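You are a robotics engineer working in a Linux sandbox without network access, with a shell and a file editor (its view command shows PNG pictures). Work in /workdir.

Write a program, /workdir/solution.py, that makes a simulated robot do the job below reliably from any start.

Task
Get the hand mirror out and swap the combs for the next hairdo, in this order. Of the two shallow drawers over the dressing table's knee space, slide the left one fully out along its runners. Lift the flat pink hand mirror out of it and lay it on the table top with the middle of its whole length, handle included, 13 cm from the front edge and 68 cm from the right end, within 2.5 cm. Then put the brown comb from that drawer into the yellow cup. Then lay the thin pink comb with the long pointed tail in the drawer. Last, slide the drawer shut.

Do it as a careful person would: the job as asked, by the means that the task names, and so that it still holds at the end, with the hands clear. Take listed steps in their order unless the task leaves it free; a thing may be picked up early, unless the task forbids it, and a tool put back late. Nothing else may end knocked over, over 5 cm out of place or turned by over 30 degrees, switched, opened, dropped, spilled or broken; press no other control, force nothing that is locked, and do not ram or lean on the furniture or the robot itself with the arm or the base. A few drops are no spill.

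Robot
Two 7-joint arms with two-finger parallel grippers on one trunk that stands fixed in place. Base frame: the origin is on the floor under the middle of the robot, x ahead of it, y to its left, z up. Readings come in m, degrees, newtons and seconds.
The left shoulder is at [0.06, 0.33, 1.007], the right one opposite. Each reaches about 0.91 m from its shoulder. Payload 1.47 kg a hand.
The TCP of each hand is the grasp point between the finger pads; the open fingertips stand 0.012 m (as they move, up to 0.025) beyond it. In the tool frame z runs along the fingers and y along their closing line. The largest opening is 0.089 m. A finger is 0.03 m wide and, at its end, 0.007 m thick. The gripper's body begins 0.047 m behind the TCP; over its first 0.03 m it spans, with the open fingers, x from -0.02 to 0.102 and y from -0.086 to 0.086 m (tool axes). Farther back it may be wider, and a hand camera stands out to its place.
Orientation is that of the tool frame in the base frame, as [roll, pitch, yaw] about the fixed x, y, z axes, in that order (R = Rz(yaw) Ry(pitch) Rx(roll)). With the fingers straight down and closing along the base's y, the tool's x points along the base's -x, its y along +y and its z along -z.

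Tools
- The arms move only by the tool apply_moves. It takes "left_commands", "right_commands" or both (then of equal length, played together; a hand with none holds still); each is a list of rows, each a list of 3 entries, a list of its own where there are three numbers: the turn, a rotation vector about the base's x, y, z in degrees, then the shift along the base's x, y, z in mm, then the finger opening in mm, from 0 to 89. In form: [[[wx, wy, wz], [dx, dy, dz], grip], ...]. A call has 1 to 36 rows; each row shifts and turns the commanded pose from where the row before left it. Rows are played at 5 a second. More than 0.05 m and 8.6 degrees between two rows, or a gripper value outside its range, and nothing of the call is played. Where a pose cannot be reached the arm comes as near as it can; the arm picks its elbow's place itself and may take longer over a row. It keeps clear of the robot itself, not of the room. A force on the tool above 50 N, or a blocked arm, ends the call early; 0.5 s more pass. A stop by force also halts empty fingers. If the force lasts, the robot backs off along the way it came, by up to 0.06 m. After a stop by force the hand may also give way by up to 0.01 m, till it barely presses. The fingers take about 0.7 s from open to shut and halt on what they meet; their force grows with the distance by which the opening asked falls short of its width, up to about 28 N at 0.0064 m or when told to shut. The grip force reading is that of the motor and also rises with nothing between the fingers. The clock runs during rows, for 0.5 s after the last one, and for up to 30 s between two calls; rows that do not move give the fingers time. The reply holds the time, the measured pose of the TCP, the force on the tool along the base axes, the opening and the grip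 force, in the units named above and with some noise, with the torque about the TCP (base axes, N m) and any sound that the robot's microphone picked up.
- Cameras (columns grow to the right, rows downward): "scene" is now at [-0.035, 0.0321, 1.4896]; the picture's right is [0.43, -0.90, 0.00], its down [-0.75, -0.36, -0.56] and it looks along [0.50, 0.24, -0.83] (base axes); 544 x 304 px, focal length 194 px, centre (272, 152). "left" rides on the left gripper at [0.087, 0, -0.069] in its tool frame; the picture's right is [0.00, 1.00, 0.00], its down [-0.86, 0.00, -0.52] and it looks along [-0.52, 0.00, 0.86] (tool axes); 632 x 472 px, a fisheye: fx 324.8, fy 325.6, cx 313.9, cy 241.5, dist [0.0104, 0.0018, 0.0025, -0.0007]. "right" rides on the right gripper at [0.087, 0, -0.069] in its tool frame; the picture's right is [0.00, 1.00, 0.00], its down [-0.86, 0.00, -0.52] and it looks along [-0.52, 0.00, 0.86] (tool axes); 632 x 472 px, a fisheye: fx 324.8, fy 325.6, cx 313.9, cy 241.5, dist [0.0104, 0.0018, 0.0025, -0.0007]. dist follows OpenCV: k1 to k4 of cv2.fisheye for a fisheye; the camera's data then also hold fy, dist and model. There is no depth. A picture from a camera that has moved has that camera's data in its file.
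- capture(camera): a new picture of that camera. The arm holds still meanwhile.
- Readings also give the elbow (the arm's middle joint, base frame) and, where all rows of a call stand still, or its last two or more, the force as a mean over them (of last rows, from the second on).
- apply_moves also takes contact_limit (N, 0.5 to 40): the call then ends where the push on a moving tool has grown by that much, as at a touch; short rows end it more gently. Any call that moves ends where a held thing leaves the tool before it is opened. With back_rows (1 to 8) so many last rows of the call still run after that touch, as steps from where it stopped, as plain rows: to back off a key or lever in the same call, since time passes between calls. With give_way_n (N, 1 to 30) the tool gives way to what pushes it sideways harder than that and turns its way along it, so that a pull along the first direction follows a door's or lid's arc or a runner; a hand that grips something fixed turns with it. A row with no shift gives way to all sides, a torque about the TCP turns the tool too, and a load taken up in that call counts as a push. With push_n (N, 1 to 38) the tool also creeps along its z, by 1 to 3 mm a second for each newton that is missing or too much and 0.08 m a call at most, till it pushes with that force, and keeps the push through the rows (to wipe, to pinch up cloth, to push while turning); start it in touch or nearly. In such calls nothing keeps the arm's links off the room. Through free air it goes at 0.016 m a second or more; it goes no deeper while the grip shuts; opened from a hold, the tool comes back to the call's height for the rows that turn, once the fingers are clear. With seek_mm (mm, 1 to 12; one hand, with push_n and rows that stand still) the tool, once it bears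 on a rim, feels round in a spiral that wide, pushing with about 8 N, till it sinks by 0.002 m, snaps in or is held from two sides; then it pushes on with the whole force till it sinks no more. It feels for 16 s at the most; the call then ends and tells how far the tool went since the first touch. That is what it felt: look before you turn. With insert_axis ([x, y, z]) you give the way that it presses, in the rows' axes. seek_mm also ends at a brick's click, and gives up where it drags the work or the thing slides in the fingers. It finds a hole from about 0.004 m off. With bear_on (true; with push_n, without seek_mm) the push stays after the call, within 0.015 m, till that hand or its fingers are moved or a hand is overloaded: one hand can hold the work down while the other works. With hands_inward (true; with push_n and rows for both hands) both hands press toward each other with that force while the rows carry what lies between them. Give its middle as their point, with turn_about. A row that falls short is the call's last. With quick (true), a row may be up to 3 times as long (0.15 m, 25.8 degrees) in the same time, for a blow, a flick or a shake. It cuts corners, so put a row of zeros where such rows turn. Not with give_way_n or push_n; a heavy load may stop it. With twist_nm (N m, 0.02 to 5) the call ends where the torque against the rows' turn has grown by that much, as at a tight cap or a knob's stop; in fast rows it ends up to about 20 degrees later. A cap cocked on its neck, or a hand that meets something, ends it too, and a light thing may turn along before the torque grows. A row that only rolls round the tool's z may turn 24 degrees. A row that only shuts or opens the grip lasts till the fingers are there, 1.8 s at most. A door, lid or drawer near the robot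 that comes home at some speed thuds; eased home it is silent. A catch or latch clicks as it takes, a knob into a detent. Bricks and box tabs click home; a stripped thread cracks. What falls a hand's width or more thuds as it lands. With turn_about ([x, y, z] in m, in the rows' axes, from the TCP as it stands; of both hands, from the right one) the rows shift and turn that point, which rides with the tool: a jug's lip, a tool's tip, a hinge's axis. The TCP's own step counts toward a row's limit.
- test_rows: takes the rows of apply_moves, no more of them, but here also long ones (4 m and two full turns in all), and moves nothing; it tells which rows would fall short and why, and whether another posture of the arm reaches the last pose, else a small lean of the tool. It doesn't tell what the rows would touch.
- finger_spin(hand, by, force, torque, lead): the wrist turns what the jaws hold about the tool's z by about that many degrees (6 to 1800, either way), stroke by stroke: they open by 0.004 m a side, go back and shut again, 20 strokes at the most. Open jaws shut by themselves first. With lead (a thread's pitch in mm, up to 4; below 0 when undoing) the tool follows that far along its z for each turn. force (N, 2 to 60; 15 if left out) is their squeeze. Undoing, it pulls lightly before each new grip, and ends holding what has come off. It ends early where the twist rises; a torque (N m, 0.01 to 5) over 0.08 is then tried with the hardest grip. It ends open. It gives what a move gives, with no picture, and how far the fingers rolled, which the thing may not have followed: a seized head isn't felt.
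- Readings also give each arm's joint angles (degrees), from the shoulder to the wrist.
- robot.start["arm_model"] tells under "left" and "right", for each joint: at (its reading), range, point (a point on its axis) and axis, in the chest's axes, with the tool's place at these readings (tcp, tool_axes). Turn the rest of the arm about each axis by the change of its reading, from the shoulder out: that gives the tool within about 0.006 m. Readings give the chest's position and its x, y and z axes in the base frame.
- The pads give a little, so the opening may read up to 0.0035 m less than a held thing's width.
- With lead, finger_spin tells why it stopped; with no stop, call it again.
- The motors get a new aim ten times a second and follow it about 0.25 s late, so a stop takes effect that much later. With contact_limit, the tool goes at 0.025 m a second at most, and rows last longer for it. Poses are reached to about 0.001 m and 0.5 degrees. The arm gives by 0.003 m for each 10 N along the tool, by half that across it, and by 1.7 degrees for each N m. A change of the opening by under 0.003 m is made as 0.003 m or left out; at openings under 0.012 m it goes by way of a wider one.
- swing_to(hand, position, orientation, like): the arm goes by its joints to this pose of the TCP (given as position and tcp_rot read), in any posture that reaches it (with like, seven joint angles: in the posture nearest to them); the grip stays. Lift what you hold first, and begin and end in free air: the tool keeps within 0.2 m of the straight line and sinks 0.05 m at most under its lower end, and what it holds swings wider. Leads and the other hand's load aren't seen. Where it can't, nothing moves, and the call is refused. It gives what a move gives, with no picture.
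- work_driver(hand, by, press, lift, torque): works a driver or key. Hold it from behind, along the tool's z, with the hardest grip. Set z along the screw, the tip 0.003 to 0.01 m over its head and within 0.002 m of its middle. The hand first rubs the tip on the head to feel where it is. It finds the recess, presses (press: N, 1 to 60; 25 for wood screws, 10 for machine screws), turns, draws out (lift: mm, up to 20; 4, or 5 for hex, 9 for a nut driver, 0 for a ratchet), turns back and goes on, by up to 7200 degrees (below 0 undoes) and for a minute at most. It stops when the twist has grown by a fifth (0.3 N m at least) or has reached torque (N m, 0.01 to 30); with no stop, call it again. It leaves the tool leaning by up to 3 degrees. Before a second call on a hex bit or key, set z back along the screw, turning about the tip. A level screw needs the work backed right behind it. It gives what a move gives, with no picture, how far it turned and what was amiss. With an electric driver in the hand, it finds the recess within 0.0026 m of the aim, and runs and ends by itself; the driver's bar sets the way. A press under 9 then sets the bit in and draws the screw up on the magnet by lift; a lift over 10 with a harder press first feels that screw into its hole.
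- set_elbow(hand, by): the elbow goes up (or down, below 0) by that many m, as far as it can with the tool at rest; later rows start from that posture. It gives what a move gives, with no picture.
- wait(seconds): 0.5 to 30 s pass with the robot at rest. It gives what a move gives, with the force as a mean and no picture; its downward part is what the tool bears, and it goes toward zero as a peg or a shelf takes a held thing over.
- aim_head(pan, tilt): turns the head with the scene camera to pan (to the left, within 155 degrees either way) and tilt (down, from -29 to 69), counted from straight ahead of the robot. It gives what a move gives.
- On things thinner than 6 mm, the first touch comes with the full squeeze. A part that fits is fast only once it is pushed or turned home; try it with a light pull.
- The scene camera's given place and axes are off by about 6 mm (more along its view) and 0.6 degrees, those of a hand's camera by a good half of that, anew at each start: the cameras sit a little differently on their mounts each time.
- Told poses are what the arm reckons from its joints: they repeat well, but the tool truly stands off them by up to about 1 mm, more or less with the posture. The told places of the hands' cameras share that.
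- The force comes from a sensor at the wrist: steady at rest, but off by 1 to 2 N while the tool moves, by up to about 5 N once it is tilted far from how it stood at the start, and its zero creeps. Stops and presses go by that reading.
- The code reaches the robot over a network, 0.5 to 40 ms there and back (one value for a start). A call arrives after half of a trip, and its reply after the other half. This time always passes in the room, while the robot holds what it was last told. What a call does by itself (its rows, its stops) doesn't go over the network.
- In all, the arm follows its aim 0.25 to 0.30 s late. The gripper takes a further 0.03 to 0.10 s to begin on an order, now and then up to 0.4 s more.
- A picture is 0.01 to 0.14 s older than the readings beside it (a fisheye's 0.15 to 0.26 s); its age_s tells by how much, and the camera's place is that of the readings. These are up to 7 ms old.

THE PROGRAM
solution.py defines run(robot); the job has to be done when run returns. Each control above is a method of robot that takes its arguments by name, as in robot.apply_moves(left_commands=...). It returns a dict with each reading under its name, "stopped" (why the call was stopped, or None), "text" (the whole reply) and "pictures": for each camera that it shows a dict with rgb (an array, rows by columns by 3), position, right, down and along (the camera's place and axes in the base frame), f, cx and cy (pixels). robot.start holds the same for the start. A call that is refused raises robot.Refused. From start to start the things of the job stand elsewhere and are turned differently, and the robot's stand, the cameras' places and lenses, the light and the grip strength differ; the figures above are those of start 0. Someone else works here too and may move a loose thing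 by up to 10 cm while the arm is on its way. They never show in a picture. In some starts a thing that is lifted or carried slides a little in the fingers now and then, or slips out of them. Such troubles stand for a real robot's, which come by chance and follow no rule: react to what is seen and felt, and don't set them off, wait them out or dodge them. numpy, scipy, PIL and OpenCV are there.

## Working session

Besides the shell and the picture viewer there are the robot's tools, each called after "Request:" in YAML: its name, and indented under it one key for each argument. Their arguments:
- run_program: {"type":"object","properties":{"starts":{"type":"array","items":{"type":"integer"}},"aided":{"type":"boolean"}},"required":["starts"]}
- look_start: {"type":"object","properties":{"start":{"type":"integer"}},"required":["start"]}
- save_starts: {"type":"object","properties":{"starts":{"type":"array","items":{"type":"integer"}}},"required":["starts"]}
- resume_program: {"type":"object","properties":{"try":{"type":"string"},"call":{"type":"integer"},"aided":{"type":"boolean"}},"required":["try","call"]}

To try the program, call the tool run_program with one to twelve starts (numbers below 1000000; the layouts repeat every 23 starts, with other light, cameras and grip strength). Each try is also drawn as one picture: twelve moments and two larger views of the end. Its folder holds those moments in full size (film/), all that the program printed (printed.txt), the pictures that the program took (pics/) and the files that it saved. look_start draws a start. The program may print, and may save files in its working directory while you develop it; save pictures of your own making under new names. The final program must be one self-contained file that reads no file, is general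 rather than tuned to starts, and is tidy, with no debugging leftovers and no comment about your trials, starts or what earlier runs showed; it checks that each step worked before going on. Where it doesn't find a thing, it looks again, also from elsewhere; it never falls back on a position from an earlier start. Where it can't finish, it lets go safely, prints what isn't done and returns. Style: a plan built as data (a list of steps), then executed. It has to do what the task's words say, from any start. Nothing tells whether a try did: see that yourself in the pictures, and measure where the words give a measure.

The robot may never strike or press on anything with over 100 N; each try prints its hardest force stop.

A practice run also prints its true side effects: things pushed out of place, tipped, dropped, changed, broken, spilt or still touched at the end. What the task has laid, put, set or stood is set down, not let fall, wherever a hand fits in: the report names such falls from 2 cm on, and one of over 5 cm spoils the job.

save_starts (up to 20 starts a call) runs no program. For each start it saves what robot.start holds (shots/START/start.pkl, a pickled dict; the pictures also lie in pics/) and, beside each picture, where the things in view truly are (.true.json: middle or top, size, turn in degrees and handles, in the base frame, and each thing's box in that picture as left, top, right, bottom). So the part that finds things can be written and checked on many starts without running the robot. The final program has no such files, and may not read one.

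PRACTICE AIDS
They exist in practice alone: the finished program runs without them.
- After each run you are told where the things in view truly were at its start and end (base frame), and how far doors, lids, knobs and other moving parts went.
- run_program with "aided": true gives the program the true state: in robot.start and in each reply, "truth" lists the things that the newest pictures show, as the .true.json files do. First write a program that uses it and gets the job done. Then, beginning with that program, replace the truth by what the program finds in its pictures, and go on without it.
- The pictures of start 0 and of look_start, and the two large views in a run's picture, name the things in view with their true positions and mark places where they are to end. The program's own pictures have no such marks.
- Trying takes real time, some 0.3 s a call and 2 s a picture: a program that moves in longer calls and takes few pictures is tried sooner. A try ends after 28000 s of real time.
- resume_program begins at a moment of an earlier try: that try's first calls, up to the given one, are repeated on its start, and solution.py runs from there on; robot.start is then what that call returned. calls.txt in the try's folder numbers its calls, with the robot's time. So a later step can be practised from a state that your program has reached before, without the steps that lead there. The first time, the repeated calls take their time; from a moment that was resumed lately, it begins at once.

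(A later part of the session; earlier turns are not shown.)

```bash
cd /workdir && ls && wc -l src/*.py && cat build.sh && cat src/1_head.py
```

```text
G
H
L
build.sh
dev
dump.py
ed.py
mont.py
pics
pk.py
runs
shots
solution.py
src
start0
  189 src/1_head.py
  308 src/2_see.py
  236 src/3_arm.py
  174 src/4_plan.py
  400 src/5_job.py
 1307 total
#!/bin/bash
cd /workdir
if [ "$1" = final ]; then cat src/*.py | grep -v '#dbg$' > solution.py; else cat src/*.py dev/hooks.py > solution.py; fi
python3 -m py_compile solution.py && rm -rf __pycache__ && wc -l solution.py
"""Get the hand mirror out of the dressing table's left drawer and swap the combs.

All planning is done in the table's frame: the origin lies on the floor under the
front edge, at the middle of the left drawer; x runs into the table, y to the left.
A hand pose is [x, y, z, heading, lean, roll] in m and degrees. Heading is the side
that the hand's camera stands on, lean tips the fingers toward that side, and roll
tips them to the left of it; with neither, the fingers point straight down.
"""
import itertools
from dataclasses import dataclass, replace
from functools import cached_property, lru_cache
from typing import Callable

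import cv2
import numpy as np
from scipy.spatial.transform import Rotation

# The dressing table's build (m).
TOP_Z, TOP_UNDERSIDE_Z = 0.76, 0.734
RIGHT_END_Y = -0.959
FRONT_X = 0.003
BAR_X, BAR_Z, BAR_WIDTH = -0.028, 0.685, 0.010
TRAVEL = 0.32
TRAY_Z, TRAY_FRONT_X, TRAY_HALF_WIDTH = 0.65, -0.291, 0.129
FREE_STRIP_DEPTH = 0.26

CUP_HEIGHT, CUP_BOTTOM, CUP_FOOT_RADIUS, CUP_RIM_RADIUS = 0.10, 0.005, 0.029, 0.036

MIRROR_GOAL = np.array([0.13, RIGHT_END_Y + 0.68])

# How the hands work (m, degrees).
WIDE_OPEN, PRESS_OPENING, BAR_OPENING = 0.089, 0.012, 0.021
PINCH_PLAY = 0.016                   # how much wider than a thing the fingers open
TIGHT, AMPLE = 0.007, 0.02           # the least clearance for a hand, and more than it needs
HOVER, NEARBY = 0.06, 0.015          # height of the last look, and what may be corrected from there
DIP = 0.12                           # from over the cup's rim down to its bottom
BAR_DEPTH = 0.011                    # how far beyond the TCP the drawer's bar is held
STEEP_ROLL, SLIGHT_ROLL = -48, -13   # the hand's slant on the bar: near the table, and near the trunk
SWING_Z = 1.05                       # at this height a hand may swing over everything
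REGRIP_AT = 0.12                     # how far out the drawer is when the slant is changed


class Setback(Exception):
    """Something did not go as planned; the step may be tried again."""


def turn_z(degrees):
    cos, sin = np.cos(np.radians(degrees)), np.sin(np.radians(degrees))
    return np.array([[cos, -sin, 0.0], [sin, cos, 0.0], [0.0, 0.0, 1.0]])


def direction(degrees):
    return turn_z(degrees)[:, 0]


def bearing(vector):
    return np.degrees(np.arctan2(vector[1], vector[0]))


def wrap(degrees, around=0.0):
    return (degrees - around + 180.0) % 360.0 - 180.0 + around


def lattice(*axes):
    return np.stack(np.meshgrid(*axes, indexing="ij"), -1).astype(float)


def climb(score, start, steps, halvings=4):
    """Pattern search for the nearest maximum of score; gives (arguments, value)."""
    best, steps = np.array(start, float), np.array(steps, float)
    top = score(best)
    moves = [np.array(m) for m in itertools.product((-1, 0, 1), repeat=len(best)) if any(m)]
    for _ in range(halvings):
        for _ in range(8):
            value, trial = max(((score(best + m * steps), best + m * steps) for m in moves),
                               key=lambda pair: pair[0])
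            if value <= top:
                break
            best, top = trial, value
        steps /= 2
    return best, top


@dataclass(frozen=True)
class Frame:
    """A rigid placement: where an origin lies and where its axes (columns) point."""
    origin: np.ndarray
    axes: np.ndarray

    @classmethod
    def level(cls, x, y, z, yaw, flipped=False):
        side = -1.0 if flipped else 1.0
        return cls(np.array([x, y, z], float), turn_z(yaw) * [1.0, side, side])

    @classmethod
    def of_hand(cls, pose):
        tilt = Rotation.from_rotvec([pose[5], -pose[4], 0.0], degrees=True).as_matrix()
        return cls(np.array(pose[:3], float), turn_z(pose[3]) @ tilt * [1.0, -1.0, -1.0])

    def hand_pose(self):
        turn = Rotation.from_matrix(self.axes * [1.0, -1.0, -1.0])
        heading = 2 * np.degrees(np.arctan2(*turn.as_quat()[2:]))
        roll, back, _ = (Rotation.from_matrix(turn_z(-heading)) * turn).as_rotvec(degrees=True)
        return np.array([*self.origin, wrap(heading), -back, roll])

    def __call__(self, points):
        return np.asarray(points, float) @ self.axes.T + self.origin

    def __matmul__(self, inner):
        return Frame(self(inner.origin), self.axes @ inner.axes)

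    def inverse(self):
        return Frame(-self.origin @ self.axes, self.axes.T)

    def shifted(self, shift):
        return Frame(self.origin + shift, self.axes)

    @property
    def yaw(self):
        return bearing(self.axes[:, 0])


BASE = Frame.level(0, 0, 0, 0)


# ---------------------------------------------------------------- the hand's shape

def fingertip_depth(opening):
    """How far the fingertips stand beyond the TCP; they swing on links."""
    return np.sqrt(0.0547 ** 2 - (opening / 2 - 0.0095) ** 2) - 0.030


def finger_boxes(opening):
    """Pads, their backing and the links, as (x, y, z) ranges in tool axes."""
    pad, tip = opening / 2, fingertip_depth(opening)
    knuckle = np.interp(opening, [0, 0.03, 0.055, 0.089], [0.053, 0.065, 0.075, 0.086])
    one_side = [((-0.015, 0.015), (pad, pad + 0.007), (tip - 0.040, tip)),
                ((-0.009, 0.009), (pad + 0.007, pad + 0.014), (tip - 0.040, tip - 0.010)),
                ((-0.014, 0.014), (pad, pad + 0.025), (tip - 0.070, tip - 0.042)),
                ((-0.007, 0.007), (pad + 0.025, knuckle), (tip - 0.076, tip - 0.060))]
    return one_side + [(x, (-y[1], -y[0]), z) for x, y, z in one_side]


HOUSING = ((-0.026, 0.026), (-0.050, 0.050), (-0.090, -0.047))
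BODY_BOXES = [HOUSING,
              ((-0.038, 0.038), (-0.050, 0.050), (-0.200, -0.090)),
              ((-0.060, -0.035), (-0.025, 0.025), (-0.122, -0.080)),
              ((0.070, 0.108), (-0.014, 0.014), (-0.100, -0.058)),
              ((0.038, 0.075), (-0.006, 0.006), (-0.125, -0.090))]


def box_points(box, spacing):
    axes = [np.linspace(low, high, int(np.ceil((high - low) / spacing)) + 1) for low, high in box]
    points = lattice(*axes).reshape(-1, 3)
    on_faces = (np.isclose(points, np.min(box, 1)) | np.isclose(points, np.max(box, 1))).sum(1)
    return points[on_faces >= 2]


@lru_cache(maxsize=None)
def hand_points(opening_mm):
    """Points on the edges of the fingers, the gripper, its camera and the wrist."""
    wrist = [0.125 * direction(angle) - [0, 0, back] for angle in range(0, 360, 20) for back in (0.225, 0.27)]
    return np.vstack([box_points(box, 0.015) for box in finger_boxes(opening_mm / 1000) + BODY_BOXES] + [wrist])


def resting_pose(point, heading, lean, opening):
    """The pose in which the lowest edge of the fingertips lies at point."""
    edge = [-0.015 * np.sign(lean), 0.0, fingertip_depth(opening)]
    return np.array([*(point - Frame.of_hand([0, 0, 0, heading, lean, 0])(edge)), heading, lean, 0.0])


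def moved(pose, x=0.0, y=0.0, z=0.0):
    return np.add(pose, [x, y, z, 0.0, 0.0, 0.0])


def backed_off(pose, distance):
    return moved(pose, *(-distance * Frame.of_hand(pose).axes[:, 2]))


def between(start, end, step, turn):
    """Evenly spaced poses after start, up to end; the fingers' direction changes the shortest way."""
    def with_tilt_turned(pose, sense):
        return np.array([*pose[:4], *turn_z(sense * pose[3])[:2, :2] @ pose[4:]])

    first, last = with_tilt_turned(start, 1), with_tilt_turned(end, 1)
    count = max(1.0, np.linalg.norm((last - first)[:3]) / step, np.linalg.norm((last - first)[3:]) / turn)
    return [with_tilt_turned(pose, -1) for pose in np.linspace(first, last, int(np.ceil(count)) + 1)[1:]]
```

```bash
cd /workdir && cat src/3_arm.py
```

```text
# ---------------------------------------------------------------- the room and the arms

class Room:
    """What the hands have to keep clear of."""

    FIXED = [((0.001, 0.6), (-1.0, 1.0), (TOP_UNDERSIDE_Z, TOP_Z)),      # table top
             ((0.003, 0.6), (0.14, 1.0), (0.0, TOP_Z)),                  # left of the drawer
             ((0.003, 0.6), (-1.0, -0.14), (0.0, TOP_Z)),                # right of the drawer
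             ((-0.035, 0.0), (-1.0, -0.26), (0.0, BAR_Z + BAR_WIDTH)),   # the other handles
             ((FREE_STRIP_DEPTH, 0.6), (-1.0, 1.0), (TOP_Z, 0.80)),      # low things on the top
             ((0.34, 0.6), (-1.0, 1.0), (TOP_Z, 1.15)),                  # tall things at the back
             ((0.08, 0.6), (0.40, 1.0), (TOP_Z, 0.96)),                  # things at the left end
             ((-0.42, 0.0), (0.235, 0.7), (0.0, 0.77)),                  # the high chair
             ((-0.21, -0.08), (0.275, 0.41), (0.0, 0.96))]               # what stands on its tray

    def __init__(self):
        self.drawer_out = 0.0
        self.cup = None
        self.cup_is_filled = False

    def boxes(self):
        front, side = TRAY_FRONT_X + TRAVEL - self.drawer_out, TRAY_HALF_WIDTH
        return np.array(self.FIXED + [
            ((front, 0.4), (-side, side), (0.0, TRAY_Z)),
            ((front, 0.4), (side, side + 0.012), (0.0, 0.708)),
            ((front, 0.4), (-side - 0.012, -side), (0.0, 0.708)),
            ((front - 0.026, front), (-0.162, 0.162), (0.0, 0.729)),
            ((front - 0.062, front), (-0.065, 0.065), (0.0, BAR_Z + BAR_WIDTH / 2))])

    def clearance(self, points):
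        """The least distance from any of the points to anything in the room."""
        boxes = self.boxes()
        outside = np.maximum(boxes[:, :, 0] - points[:, None], points[:, None] - boxes[:, :, 1])
        least = (np.linalg.norm(outside.clip(0), axis=-1) + outside.max(-1).clip(None, 0)).min()
        if self.cup is not None:
            over_rim = points[:, 2] - TOP_Z - CUP_HEIGHT
            stands_out = 0.08 if self.cup_is_filled else 0.0
            radius = CUP_RIM_RADIUS + 0.35 * over_rim.clip(-0.01, stands_out)
            beside = np.linalg.norm(points[:, :2] - self.cup, axis=1) - radius
            least = min(least, np.maximum(beside, over_rim - stands_out).min())
        return least

    def hand_clearance(self, pose, opening, surface_z=0.0, load=None):
        """Clearance of a hand and its load, leaving aside the surface that it works on."""
        points = hand_points(round(opening * 1000))
        if load is not None:
            points = np.vstack([points, load.points])
        points = Frame.of_hand(pose)(points)
        points[:, 2] = points[:, 2].clip(surface_z + AMPLE)
        return self.clearance(points)


@dataclass(frozen=True)
class Load:
    """A thing in the fingers: the spot it came from and, in tool axes, how it sat then and where it is pinched."""
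    thing: FlatThing
    width: float
    came_from: tuple
    seat: Frame
    pivot: np.ndarray
    sag: float = 0.0

    @classmethod
    def pinched(cls, thing, pinch, place=None):
        place = place or Frame.level(0, 0, 0, 0)
        point, z = place([pinch.along, pinch.across, 0.0]), surface_under(thing, place)
        to_tool = Frame.of_hand(resting_pose([*point[:2], z], place.yaw + pinch.heading, pinch.lean, pinch.width)).inverse()
        return cls(thing, pinch.width, (*place.origin[:2], z, place.yaw), to_tool @ place, to_tool(point))

    @property
    def grip(self):
        tilt = Rotation.from_euler("y", self.sag, degrees=True).as_matrix()
        return Frame(self.pivot - tilt @ self.pivot, tilt) @ self.seat

    @cached_property
    def points(self):
        """Its outline as it sits now, and as it may come to sit."""
        return np.vstack([self.slid(0.0, sag).grip(self.thing.outline) for sag in (self.sag, *self.thing.sags[-1:])])

    def slid(self, by, sag):
        return replace(self, seat=self.seat.shifted(by * self.seat.axes[:, 0]), sag=sag)


class Arm:
    """One arm, moved and read in the table's frame."""

    def __init__(self, job, side):
        self.job, self.robot, self.side = job, job.robot, side
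        self.outward = 1.0 if side == "left" else -1.0
        self.asked_opening = self.opening
        self.load = None
        self.mount_error = np.zeros(3)
        self.mount_error = mount_error(self.view(job.robot.start))

    def reading(self, name):
        return self.job.readings[f"{self.side}_{name}"]

    @property
    def opening(self):
        return self.reading("opening")

    @property
    def shoulder(self):
        return self.job.table.inverse()([0.06, 0.33 * self.outward, 1.007])

    @property
    def in_base(self):
        turn = Rotation.from_euler("xyz", self.reading("tcp_rot"), degrees=True)
        return Frame(np.array(self.reading("position")), turn.as_matrix())

    @property
    def frame(self):
        return self.job.table.inverse() @ self.in_base

    @property
    def pose(self):
        return self.unwound(self.frame.hand_pose())

    @property
    def parking(self):
        """A pose out of the other arm's way, from which the camera overlooks the table top."""
        return np.array([-0.02, 0.36 if self.side == "left" else -0.45, SWING_Z, 0.0, 30.0, -22.0 * self.outward])

    def azimuth(self, point):
        return bearing(np.subtract(point[:2], self.shoulder[:2]))

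    def unwound(self, pose):
        """The pose with its heading counted the way that the wrist turns to it."""
        return np.array([*pose[:3], wrap(pose[3], self.azimuth(pose)), *pose[4:]])

    def twist(self, pose):
        return abs(wrap(pose[3] - self.azimuth(pose)))

    def reaches(self, pose, reserve=0.004):
        hand = Frame.of_hand(pose)
        wrist = hand([0.0, 0.0, -0.2467]) - self.shoulder
        along = wrist @ hand.axes[:, 2]
        stretch = np.hypot(along, np.sqrt(wrist @ wrist - along ** 2) - 0.076)
        return stretch < 0.64 - reserve and self.twist(pose) < 165 - 2000 * reserve

    def call(self, control, **arguments):
        self.job.readings = getattr(self.robot, control)(**arguments)
        return self.job.readings["stopped"]

    def play(self, path, step, turn=6.5, start=None, **options):
        """Sends the hand along the path in short rows; gives the reason if it was stopped.

        Rows count from the commanded pose: give it as start while a force holds the hand back from it.
        """
        poses = [self.pose if start is None else start]
        for pose in path:
            poses.extend(between(poses[-1], self.unwound(pose), step, turn))
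        frames = [self.job.table @ Frame.of_hand(pose) for pose in poses]
        rows = [[Rotation.from_matrix(after.axes @ before.axes.T).as_rotvec(degrees=True).tolist(),
                 (1000 * (after.origin - before.origin)).tolist(), min(89.0, 1000 * self.asked_opening)]
                for before, after in zip(frames, frames[1:])]
        for first in range(0, len(rows), 36):
            stopped = self.call("apply_moves", **{f"{self.side}_commands": rows[first:first + 36]}, **options)
            if stopped:
                return stopped
        return None

    def move(self, *path, step=0.03):
        stopped = self.play(path, step)
        if stopped:
            raise Setback(stopped)
        self.check_arrival(path[-1])

    def feel(self, *path, limit, step=0.003):
        """Moves slowly until something pushes back; tells whether it did."""
        stopped = self.play(path, step, 3.0, contact_limit=limit)
        if not stopped:
            self.check_arrival(path[-1])
        elif "force" not in stopped:
            raise Setback(stopped)
        return bool(stopped)

    def is_at(self, pose, metres, degrees):
        miss = self.pose - self.unwound(pose)
        return np.linalg.norm(miss[:3]) < metres and np.abs(miss[3:]).max() < degrees

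    def check_arrival(self, pose):
        if not self.is_at(pose, 0.012, 6.0):
            note("  miss", self.pose - self.unwound(pose))  #dbg
            raise Setback(f"the {self.side} arm did not get where it was sent")

    def set_fingers(self, opening):
        self.asked_opening = opening
        self.call("apply_moves", **{f"{self.side}_commands": [[[0, 0, 0], [0, 0, 0], min(89.0, 1000 * opening)]]})

    def release(self):
        width, self.load = self.load.width, None
        self.set_fingers(max(width, self.opening) + PINCH_PLAY)

    def high_over(self, pose):
        offset = pose[:2] - self.shoulder[:2]
        return np.array([*self.shoulder[:2] + offset * min(1.0, 0.58 / np.linalg.norm(offset)), SWING_Z, *pose[3:]])

    def swing(self, pose):
        """Rises, and goes by the joints to a high pose: with the elbow outward and the wrist unwound."""
        if self.pose[2] < SWING_Z - 0.03:
            self.play(plan_route(self, self.unwound(self.high_over(self.pose))), 0.035)
        if self.pose[2] < SWING_Z - 0.03:
            raise Setback(f"the {self.side} arm cannot rise")
        goal = self.job.table @ Frame.of_hand(pose)
        inward, heading = -self.outward * self.azimuth(pose), -self.outward * self.unwound(pose)[3]
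        self.call("swing_to", hand=self.side, position=goal.origin.tolist(),
                  orientation=Rotation.from_matrix(goal.axes).as_euler("xyz", degrees=True).tolist(),
                  like=[float(inward - 25), 10, 25, 100, 0, 60, float(np.clip(inward - heading, -170, 170))])

    def travel(self, pose, opening=None):
        """Goes to the pose through free air, with the fingers no wider than they have to be."""
        if opening is not None and opening < self.asked_opening - 0.002:
            self.set_fingers(opening)
        if self.load is None and not self.is_at(pose, NEARBY, 10.0):
            wrist_is_flipped = self.reading("joint angles")[5] < 0
            if pose[2] >= SWING_Z:
                self.swing(pose)
            elif wrist_is_flipped or self.pose[2] > SWING_Z - 0.03:
                self.swing(self.high_over(pose) * [1, 1, 1, 1, 0, 0])
        if not self.is_at(pose, 0.002, 1.0):
            self.move(*plan_route(self, self.unwound(pose)), step=0.02 if self.load else 0.035)
        if opening is not None and opening > self.asked_opening + 0.002:
            self.set_fingers(opening)

    def park(self):
        self.travel(self.parking, WIDE_OPEN)

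    def view(self, reply):
        return View(reply["pictures"][self.side], self.job.table, self.in_base, self.opening, self.mount_error)

    def look(self):
        self.call("wait", seconds=0.5)
        return self.view(self.robot.capture(camera=self.side))
```

```bash
cd /workdir && cat src/4_plan.py
```

```text
# ---------------------------------------------------------------- planning

def along_path(path, step=0.02, turn=10.0):
    return itertools.chain([path[0]], *(between(a, b, step, turn) for a, b in zip(path, path[1:])))


def plan_route(arm, target):
    """Waypoints of a short way to the target that keeps the hand and its load clear of the room."""
    start, weights = arm.pose, np.array([1, 1, 1, 0.001, 0.001, 0.001])

    def clearance(pose):
        return arm.job.room.hand_clearance(pose, arm.opening, load=arm.load)

    ends = [(end, clearance(end)) for end in (start, target)]

    def is_free(pose):
        needed = min(free + 0.2 * np.linalg.norm(np.delete((pose - end) * weights, 2)) for end, free in ends)
        near_start = np.linalg.norm((pose - start) * weights) < 0.03
        return (near_start or arm.reaches(pose, 0.0)) and clearance(pose) > min(needed, AMPLE) - 0.002

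    routes = [[start, target]]
    for z in np.arange(min(start[2], target[2]), 1.16, 0.03):
        first, last = (moved(end, z=max(0.0, z - end[2])) for end in (start, target))
        routes.append([start, first, last, target])
        for x, y in itertools.product((-0.15, 0.0), (-0.2, 0.0, 0.15)):
            for turns in ((start, start), (start, target), (target, target)):
                routes.append([start, first, *(np.array([x, y, z, *end[3:]]) for end in turns), last, target])
    for route in sorted(routes, key=lambda r: np.linalg.norm(np.diff(r, axis=0) * weights, axis=1).sum()):
        if all(map(is_free, route)) and all(map(is_free, along_path(route))):
            return route[1:]
    note("  no route", start, target, [f for _, f in ends])  #dbg
    raise Setback(f"there is no free way for the {arm.side} arm")


@dataclass(frozen=True)
class Grasp:
    """A planned pinch; pose is where the open fingertips touch the surface."""
    arm: Arm
    pose: np.ndarray
    opening: float
    pinch: Pinch

    @property
    def hover(self):
        return moved(self.pose, z=HOVER)


@dataclass(frozen=True)
class Slide:
    """A planned slide; pose is where the fingertips touch the thing."""
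    arm: Arm
    pose: np.ndarray
    shift: np.ndarray
    opening: float = PRESS_OPENING

    @property
    def poised(self):
        return moved(self.pose, z=0.008)

    @property
    def hover(self):
        return backed_off(self.poised, HOVER)

    def path_from(self, pose):
        end = moved(pose, *self.shift)
        return [pose, end, end, moved(end, z=0.03)]


def path_clearance(arm, path, opening, surface_z, least):
    """The clearance along a path, or None if that is under least or the path is out of reach."""
    free = AMPLE
    if not all(arm.reaches(pose) for pose in path):
        return None
    for pose in along_path(path):
        free = min(free, arm.job.room.hand_clearance(pose, opening, surface_z))
        if free < least:
            return None
    return free


def possible_grasps(holds, thing, place, least):
    """Yields (cost, grasp) for each hold (arm, pinch) that can take the thing and lift it straight up."""
    surface_z = surface_under(thing, place)
    if surface_z < TOP_UNDERSIDE_Z and place(thing.outline)[:, 0].max() > -least:
        return
    for arm, pinch in holds:
        opening, point = pinch.width + PINCH_PLAY, [*place([pinch.along, pinch.across, 0.0])[:2], surface_z]
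        grasp = Grasp(arm, resting_pose(point, place.yaw + pinch.heading, pinch.lean, opening), opening, pinch)
        free = path_clearance(arm, [grasp.pose, grasp.hover], opening, surface_z, least)
        if free is not None:
            second_choice = arm is not holds[0][0]
            at_hand = arm.is_at(grasp.hover, NEARBY, 7.0)
            yield pinch.cost + 0.4 * second_choice + 40 * (AMPLE - free) + arm.twist(grasp.pose) / 600 - at_hand, grasp


def cheapest(options):
    return min(options, key=lambda option: option[0], default=(None, None))[1]


def possible_presses(arms, thing, place, shift):
    """Yields (cost, slide) for each way to press on the thing and slide it along."""
    surface_z = surface_under(thing, place)
    for arm, (rank, point), heading, lean in itertools.product(
            arms, enumerate(thing.press_points), (0, 45, -45, 90, -90), (10, 25, 45)):
        top = [*place([*point, 0.0])[:2], surface_z + thing.thickness]
        slide = Slide(arm, resting_pose(top, heading, lean, PRESS_OPENING), shift)
        free = path_clearance(arm, [slide.hover, *slide.path_from(slide.pose)], PRESS_OPENING, surface_z, TIGHT)
        if free is not None:
            yield 100 * (AMPLE - free) + 0.03 * rank + abs(lean - 25) / 200 + abs(heading) / 300, slide


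def free_shifts(room, thing, place, lengths):
    """Yields the shifts by which the thing can slide without meeting anything; from under the top, straight out."""
    outline = place(thing.outline) + [0, 0, AMPLE]
    gap = min(room.clearance(outline) - 0.002, 0.010)
    on_top = place.origin[2] > TOP_Z
    angles = (180, 0, 150, 210, 90, 270, 120, 240, 45, 315) if on_top or outline[:, 0].max() < 0 else (180,)
    for length, angle in itertools.product(lengths, angles):
        shift = length * direction(angle)
        stays_on = not on_top or place.shifted(shift).origin[0] > 0.05
        if stays_on and all(room.clearance(outline + offset) > gap for offset in np.linspace(0, shift, 9)):
            yield shift


def plan_slide(job, holds, thing, place, may_take_two=True):
    """A short slide, or the first of two, to bring the thing to where one of the holds fits."""
    def press(shift):
        return cheapest(possible_presses(job.arms if place.origin[2] > TOP_Z else [job.right], thing, place, shift))

    for shift in free_shifts(job.room, thing, place, np.arange(0.03, 0.2, 0.015)):
        falling_short = place.shifted(shift * (1 - 0.01 / np.linalg.norm(shift)))
        slide = any(possible_grasps(holds, thing, falling_short, 0.016)) and press(shift)
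        if slide:
            return slide
    for shift in free_shifts(job.room, thing, place, (0.04, 0.08, 0.12, 0.16) if may_take_two else ()):
        slide = press(shift)
        if slide and plan_slide(job, holds, thing, place.shifted(0.9 * shift), may_take_two=False):
            return slide
    return None


def possible_layings(arm, load, spots):
    """Yields (cost, (pose over it, pose at it)) for each spot (x, y, surface z, yaw) where the load can be laid."""
    thing, flipped = load.thing, load.seat.axes[2, 2] > 0
    for (rank, (x, y, z, yaw)), sag in itertools.product(enumerate(spots), thing.sags or [load.sag]):
        lying = Frame.level(x, y, z + thing.thickness / 2, yaw, flipped)
        hand = lying @ load.slid(0.0, sag).grip.inverse()
        down = moved(hand.hand_pose(), z=max(0.0, z - hand(hand_points(round(1000 * load.width)))[:, 2].min()))
        over = moved(down, z=0.025 + max(0.0, z - hand(load.points)[:, 2].min()))
        free = path_clearance(arm, [over, down, moved(down, z=HOVER)], load.width + PINCH_PLAY, z, TIGHT)
        around = arm.job.room.clearance(lying(thing.outline) + [0, 0, AMPLE])
        if free is not None and around > TIGHT:
            yield 40 * (AMPLE - min(free, around)) + 0.03 * rank + abs(sag) / 100 + arm.twist(down) / 900, (over, down)


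def sighting(standing):
    """The pose over the cup from which the camera sees its rim on both sides of the comb."""
    return np.array([*moved(standing, z=DIP)[:4], 74.0, 0.0])


def plan_dip(arm, load):
    """The pose in which the comb, held upright by its upper end, stands on the cup's bottom."""
    cup, ends = arm.job.room.cup, load.grip([[-0.0875, 0, 0], [0.0875, 0, 0]])
    foot, head = ends[ends[:, 0].argsort()]
    raised = np.degrees(np.arctan2(foot[2] - head[2], head[0] - foot[0]))
    for slant, swerve in itertools.product((10, 5, 15), (0, 15, -15, 30, -30)):
        heading = arm.azimuth(cup) + swerve
        pose = np.array([0, 0, 0, heading, 90 - slant - raised, 0])
        pose[:3] = [*cup, TOP_Z + CUP_BOTTOM] - 0.0004 * slant * direction(heading) - Frame.of_hand(pose)(foot)
        if path_clearance(arm, [pose, moved(pose, z=DIP), sighting(pose)], load.width + PINCH_PLAY, 0.0, 0.010) is not None:
            return pose
    return None
```

```bash
cd /workdir && cat src/5_job.py
```

```text
# ---------------------------------------------------------------- the job's state and its searches

IN_DRAWER = ((TRAY_FRONT_X, 0.10), (-0.12, 0.12), TRAY_Z)
ON_TOP = ((-0.01, 0.32), (-0.50, 0.40), TOP_Z)

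# From where to look over an area: an arm, and its pose (None for its parking pose).
VIEWPOINTS = {
    IN_DRAWER: [("right", [-0.168, 0.0, 0.88, 180, 0, 0]),
                ("right", [-0.190, 0.0, 0.80, 170, 0, 0]),
                ("right", [-0.200, 0.0, 0.88, 0, 20, 0])],
    ON_TOP: [("left", None), ("right", None),
             ("left", [0.08, 0.12, SWING_Z, 0, 35, 0]), ("right", [0.06, -0.18, SWING_Z, 0, 35, 0])],
}

# Where to lay things: x, y, the surface's height and the turn, the best first.
MIRROR_SPOTS = [(*MIRROR_GOAL, TOP_Z, yaw) for yaw in (-60, -90, -30, 0, 30, 60, 90, -120, 120)]
DRAWER_SPOTS = [(-0.167, 0.0, TRAY_Z, side * yaw) for yaw in (90, 60, 120, 30, 150, 5, 175) for side in (1, -1)]


class Job:
    """What is known about the table, the room and the arms."""

    def __init__(self, robot):
        self.robot, self.readings = robot, robot.start
        self.table = BASE
        self.room = Room()
        self.whereabouts = {MIRROR: IN_DRAWER, COMB: IN_DRAWER, TAIL_COMB: ON_TOP}
        self.arms = self.left, self.right = Arm(self, "left"), Arm(self, "right")

    def other(self, arm):
        return self.left if arm is self.right else self.right

    def use(self, arm):
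        self.other(arm).park()
        return arm

    def views(self, area):
        for side, pose in VIEWPOINTS[area]:
            arm = self.use(getattr(self, side))
            if pose is None:
                arm.park()
            else:
                arm.travel(np.array(pose, float), WIDE_OPEN)
            yield arm.look()

    def locate(self, thing):
        """Looks for a thing where it is likely to be, from one place after another, then elsewhere."""
        for area in sorted(VIEWPOINTS, key=lambda area: area != self.whereabouts[thing]):
            for view in self.views(area):
                place = find_lying(view, thing, *area)
                if place is not None:
                    self.whereabouts[thing] = area
                    return place
        raise Setback(f"the {thing.name} is not to be seen")

    def locate_again(self, arm, thing, place):
        """Looks from where the arm is whether the thing is still there; searches if it is not."""
        around = [(middle - 0.03, middle + 0.03) for middle in place.origin[:2]]
        return find_lying(arm.look(), thing, *around, surface_under(thing, place), 0.55) or self.locate(thing)

    def locate_cup(self):
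        for view in self.views(ON_TOP):
            cup = find_cup(view)
            if cup is not None:
                self.room.cup = cup
                return cup
        raise Setback("the yellow cup is not to be seen standing on the table")

    def watch_cup(self, busy_arm):
        """Has the parked arm check on the cup; tells whether it was seen."""
        cup = find_cup(self.other(busy_arm).look())
        if cup is not None:
            self.room.cup = cup
        return cup is not None


# ---------------------------------------------------------------- the drawer

def bar_pose(out, roll):
    return backed_off(np.array([BAR_X - out, 0.0, BAR_Z, 90, 0, roll]), BAR_DEPTH)


def table_views(job):
    yield [arm.view(job.robot.start) for arm in job.arms]
    for x, y, heading in ((0.33, 0.18, 170), (0.28, 0.30, 150)):
        for arm in job.arms:
            arm.swing(np.array([x, y * arm.outward, SWING_Z, -heading * arm.outward, 0, 0]))
        yield [arm.look() for arm in job.arms]


def find_table(job):
    for views in table_views(job):
        table, share = fit_table(views, (0.45, 0.85), (-0.15, 0.35), (-10, 10))
        note("  table", table.origin, table.yaw, share)  #dbg
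        if share > 0.25:
            job.table = table
            return


def feel_for_front(job):
    """Corrects the table's distance by a light touch on the drawer's front."""
    job.left.park()
    job.locate_cup()
    arm = job.right
    touching = backed_off(np.array([FRONT_X, 0.0, 0.715, 90, 0, STEEP_ROLL]), fingertip_depth(PRESS_OPENING))
    arm.travel(moved(touching, x=-0.035), PRESS_OPENING)
    if not arm.feel(moved(touching, x=0.02), limit=4):
        raise Setback("the drawer's front is not where it was seen")
    tips = arm.frame([[0, side * (arm.opening / 2 + 0.007), fingertip_depth(arm.opening)] for side in (1, -1)])
    job.table = job.table @ Frame.level(tips[:, 0].max() - FRONT_X, 0, 0, 0)
    note("  table by touch", job.table.origin)  #dbg
    arm.move(backed_off(arm.pose, 0.04))


def haul_drawer(job, roll, goal):
    """Takes the drawer by its bar and moves it to goal; at either end it is eased against its stop."""
    arm, room = job.use(job.right), job.room
    arm.travel(backed_off(bar_pose(room.drawer_out, roll), 0.05), BAR_OPENING)
    arm.move(backed_off(bar_pose(room.drawer_out, roll), 0.028))
    arm.feel(bar_pose(room.drawer_out, roll), limit=8)
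    arm.set_fingers(0.0)
    aim = arm.pose

    def check_bar():
        if abs(arm.opening - BAR_WIDTH) > 0.004:
            raise Setback("the drawer's bar is not in the fingers")
        room.drawer_out = BAR_X - arm.frame([0, 0, BAR_DEPTH])[0]
        note("  drawer out", room.drawer_out)  #dbg

    def haul(beyond_goal, step, **options):
        target = moved(aim, x=room.drawer_out - goal - way * beyond_goal)
        stopped = arm.play([target], step, start=aim, **options)
        check_bar()
        return arm.pose if stopped else target

    check_bar()
    way, to_stop = np.sign(goal - room.drawer_out), goal in (0.0, TRAVEL)
    aim = haul(-0.010, 0.01, give_way_n=5)
    for _ in range(3 if to_stop else 0):
        aim = haul(0.005, 0.002, contact_limit=12)
        if way * (goal - room.drawer_out) < 0.004:
            break
    arm.play([arm.pose], 0.004, start=aim)
    arm.set_fingers(BAR_OPENING)
    arm.move(backed_off(arm.pose, 0.05), step=0.015)
    if way * (goal - room.drawer_out) > 0.04:
        raise Setback("the drawer stopped short")


def open_drawer(job):
    if job.room.drawer_out < REGRIP_AT - 0.04:
        haul_drawer(job, STEEP_ROLL, REGRIP_AT)
    haul_drawer(job, SLIGHT_ROLL, TRAVEL)


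def shut_drawer(job):
    if job.room.drawer_out > REGRIP_AT + 0.04:
        haul_drawer(job, SLIGHT_ROLL, REGRIP_AT)
    haul_drawer(job, STEEP_ROLL, 0.0)


# ---------------------------------------------------------------- taking and laying

def do_slide(slide):
    arm = slide.arm
    arm.move(slide.hover)
    if arm.feel(slide.poised, limit=5, step=0.005):
        raise Setback("something is in the way of the fingers")
    if not arm.feel(moved(slide.pose, z=-0.008), limit=3, step=0.0015):
        raise Setback("the fingers felt nothing to press on")
    arm.move(*slide.path_from(moved(arm.pose, z=-0.0015)), step=0.008)


def check_load(arm):
    """Makes sure that the thing is still held, and sees how it has slid and sagged in the fingers."""
    view, load = arm.look(), arm.load
    if arm.opening < 0.002:
        raise Setback(f"the {load.thing.name} has slipped out of the fingers")
    colour = load.thing.colour(view)

    def likeness(change):
        grip = load.slid(*change).grip
        return load.thing.match(view, colour, view.clear, view.hand @ grip)[0] - 0.004 * abs(change[1] - load.sag)

    guesses = lattice(np.arange(-0.03, 0.031, 0.005), load.sag + np.arange(-45, 46, 5)).reshape(-1, 2)
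    (slip, sag), best = climb(likeness, max(guesses, key=likeness), [0.003, 3.0], 3)
    note("  in hand %.4f %.1f like %.2f before %.1f %.2f" % (slip, sag, best, load.sag, likeness([0, load.sag])))  #dbg
    if best > max(0.55, likeness([0.0, load.sag]) + 0.05):
        arm.load = load.slid(slip, sag)
    view.hide(view.hand(arm.load.grip(load.thing.outline)))
    note_load(arm)  #dbg
    return view


def do_grasp(grasp, thing, place):
    arm, pinch = grasp.arm, grasp.pinch
    arm.move(grasp.hover, moved(grasp.pose, z=0.035), step=0.015)
    touched = (arm.feel(moved(grasp.pose, z=0.006), limit=3, step=0.005)
               or arm.feel(moved(grasp.pose, z=-0.006), limit=3, step=0.0015))
    note("  touch", touched, arm.pose - arm.unwound(grasp.pose))  #dbg
    if not touched or arm.pose[2] > grasp.pose[2] + 0.003:
        raise Setback(f"the fingers did not come down on both sides of the {thing.name}")
    arm.move(moved(arm.pose, z=fingertip_depth(pinch.width) - fingertip_depth(grasp.opening) - 0.0012))
    arm.set_fingers(0.0)
    if not max(0.002, pinch.width - 0.008) < arm.opening < pinch.width + 0.012:
        raise Setback(f"the {thing.name} is not between the fingers")
    arm.load = Load.pinched(thing, pinch, place)
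    arm.move(moved(arm.pose, z=thing.lift), step=0.01)
    check_load(arm)


def take(job, arms, thing, serves):
    """Picks the thing up in a hold that serves, after sliding it to where the fingers fit; gives the arm."""
    holds = [(arm, pinch) for arm in arms for pinch in thing.pinches if serves(arm, Load.pinched(thing, pinch))]
    place, least = job.locate(thing), 0.011
    for _ in range(10):
        action = (cheapest(possible_grasps(holds, thing, place, least)) or plan_slide(job, holds, thing, place)
                  or cheapest(possible_grasps(holds, thing, place, 0.003)))
        if action is None:
            break
        arm = job.use(action.arm)
        note("  action", type(action).__name__, arm.side, action.pose, getattr(action, "pinch", None), getattr(action, "shift", None))  #dbg
        if not arm.is_at(action.hover, NEARBY, 7.0) or abs(arm.asked_opening - action.opening) > 0.002:
            arm.travel(action.hover, action.opening)
            if place.origin[2] > TOP_Z:
                job.watch_cup(arm)
            place, least = job.locate_again(arm, thing, place), 0.005 if isinstance(action, Grasp) else 0.017
        elif isinstance(action, Slide):
            do_slide(action)
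            place, least = place.shifted(action.shift), 0.011
        else:
            do_grasp(action, thing, place)
            return arm
    raise Setback(f"the hands cannot get at the {thing.name}")


def can_lay(spots):
    return lambda arm, load: any(possible_layings(arm, load, spots))


def lay_down(arm, spots):
    """Carries the load to one of the spots, lowers it until it rests, and lets go."""
    for _ in range(4):
        laying = cheapest(possible_layings(arm, arm.load, spots))
        if laying is None:
            raise Setback(f"there is no room to lay the {arm.load.thing.name} down")
        over, down = laying
        if arm.is_at(over, NEARBY, 7.0):
            break
        arm.travel(over)
        check_load(arm)
    arm.move(over, step=0.01)
    touched = (arm.feel(moved(down, z=0.004), limit=6, step=0.004)
               or arm.play([moved(down, z=-0.008)], 0.0015, contact_limit=3))
    note("  laid", touched, down, arm.pose - arm.unwound(down), arm.opening)  #dbg
    if not touched or arm.pose[2] > down[2] + 0.012:
        raise Setback(f"the {arm.load.thing.name} did not come to rest")
    arm.release()
    arm.move(moved(arm.pose, z=HOVER), step=0.015)


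def lay_mirror(job):
    arm = take(job, [job.right], MIRROR, can_lay(MIRROR_SPOTS))
    job.watch_cup(arm)
    lay_down(arm, MIRROR_SPOTS)
    job.whereabouts[MIRROR] = ON_TOP


def mirror_is_in_place(job):
    job.right.park()
    place = job.locate_again(job.right, MIRROR, Frame.level(*MIRROR_GOAL, TOP_Z + MIRROR.thickness / 2, 0))
    return np.linalg.norm(place.origin[:2] - MIRROR_GOAL) < 0.018


def cup_comb(job):
    job.locate_cup()
    arm = take(job, [job.right, job.left], COMB, lambda arm, load: plan_dip(arm, load) is not None)
    job.watch_cup(arm)
    cup = None
    for _ in range(6):
        standing = plan_dip(arm, arm.load)
        if standing is None:
            raise Setback("the cup is out of reach")
        note("  dip", arm.side, standing)  #dbg
        if cup is not None and arm.is_at(sighting(standing), NEARBY, 7.0):
            break
        arm.travel(sighting(standing))
        cup = find_cup(check_load(arm), near=job.room.cup)
        if cup is None:
            job.watch_cup(arm)
        else:
            job.room.cup = cup
    else:
        raise Setback("the cup is not to be seen under the comb")
    arm.move(moved(standing, z=DIP), step=0.01)
    touched = arm.feel(moved(standing, z=-0.012), limit=2, step=0.004)
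    note("  dipped", touched, arm.pose - arm.unwound(standing))  #dbg
    view = arm.look()
    view.hide(view.hand(arm.load.grip(COMB.outline)))
    note("  yellow beside the comb", yellow_share(view, cup_silhouette(view, cup)))  #dbg
    if not (touched and arm.pose[2] < standing[2] + 0.018 and yellow_share(view, cup_silhouette(view, cup)) > 0.5):
        arm.move(moved(standing, z=DIP), step=0.008)
        raise Setback("the comb did not reach the cup's bottom")
    arm.release()
    arm.move(backed_off(arm.pose, 0.09), step=0.012)
    job.room.cup_is_filled = True


def comb_is_in_cup(job):
    """True if the cup stands upright and, from some side, the comb covers part of its mouth."""
    def shows_comb(view):
        cup = find_cup(view)
        note("  mouth", cup is not None and yellow_share(view, cup_silhouette(view, cup, CUP_MOUTH)))  #dbg
        return cup is not None and yellow_share(view, cup_silhouette(view, cup, CUP_MOUTH)) < 0.7

    job.room.cup_is_filled = any(map(shows_comb, job.views(ON_TOP)))
    return job.room.cup_is_filled


def lay_tail_comb(job):
    job.locate_cup()
    lay_down(take(job, [job.left, job.right], TAIL_COMB, can_lay(DRAWER_SPOTS)), DRAWER_SPOTS)
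    job.whereabouts[TAIL_COMB] = IN_DRAWER


def park_arms(job):
    for arm in job.arms:
        arm.park()


# ---------------------------------------------------------------- the plan

@dataclass(frozen=True)
class Step:
    """One part of the job. do raises Setback if it notices something amiss; is_done has the last word."""
    aim: str
    do: Callable
    is_done: Callable = None
    tries: int = 4


PLAN = [
    Step("find the dressing table", find_table, lambda job: job.table is not BASE, tries=1),
    Step("feel for the drawer's front", feel_for_front),
    Step("slide the left drawer fully out", open_drawer, lambda job: job.room.drawer_out > TRAVEL - 0.006),
    Step("lay the hand mirror on the table top", lay_mirror, mirror_is_in_place),
    Step("put the brown comb into the yellow cup", cup_comb, comb_is_in_cup),
    Step("lay the tail comb in the drawer", lay_tail_comb, lambda job: job.locate(TAIL_COMB).origin[2] < TOP_Z),
    Step("slide the drawer shut", shut_drawer, lambda job: job.room.drawer_out < 0.005),
    Step("take the hands clear", park_arms),
]


def let_go(job):
    """Sets down what a hand still holds, and gets the hands into free air."""
    if job.table is BASE:
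        return
    for arm in job.arms:
        arm.call("wait", seconds=0.5)
        if arm.load is not None and arm.opening > 0.002:
            arm.move(moved(arm.pose, z=0.03), step=0.01)
            lay_down(arm, [arm.load.came_from] + DRAWER_SPOTS)
        elif not arm.is_at(arm.parking, 0.03, 5.0):
            arm.load = None
            if arm.asked_opening == 0.0:
                arm.set_fingers(arm.opening + 0.014)
            arm.play([backed_off(arm.pose, 0.04)], 0.012)
        arm.park()


def attempt(action, job, aim):
    """Runs an action or a check; tells whether it went through and found nothing amiss."""
    try:
        outcome = action(job)
    except (Setback, job.robot.Refused) as trouble:
        print(f"Trying to {aim}: {trouble}.")
        note("SETBACK", aim, trouble)  #dbg
        return False
    return outcome is None or bool(outcome)


def carry_out(step, job):
    for _ in range(step.tries):
        note("STEP", step.aim)  #dbg
        went_well = attempt(step.do, job, step.aim)
        if not went_well and not any(attempt(let_go, job, "let go") for _ in range(3)):
            return False
        if attempt(step.is_done, job, "check the outcome") if step.is_done else went_well:
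            return True
    return False


def run(robot):
    job = Job(robot)
    for number, step in enumerate(PLAN):
        if not carry_out(step, job):
            attempt(let_go, job, "let go")
            print("Not done: " + "; ".join(rest.aim for rest in PLAN[number:]) + ".")
            return
    print("The job is done.")
```

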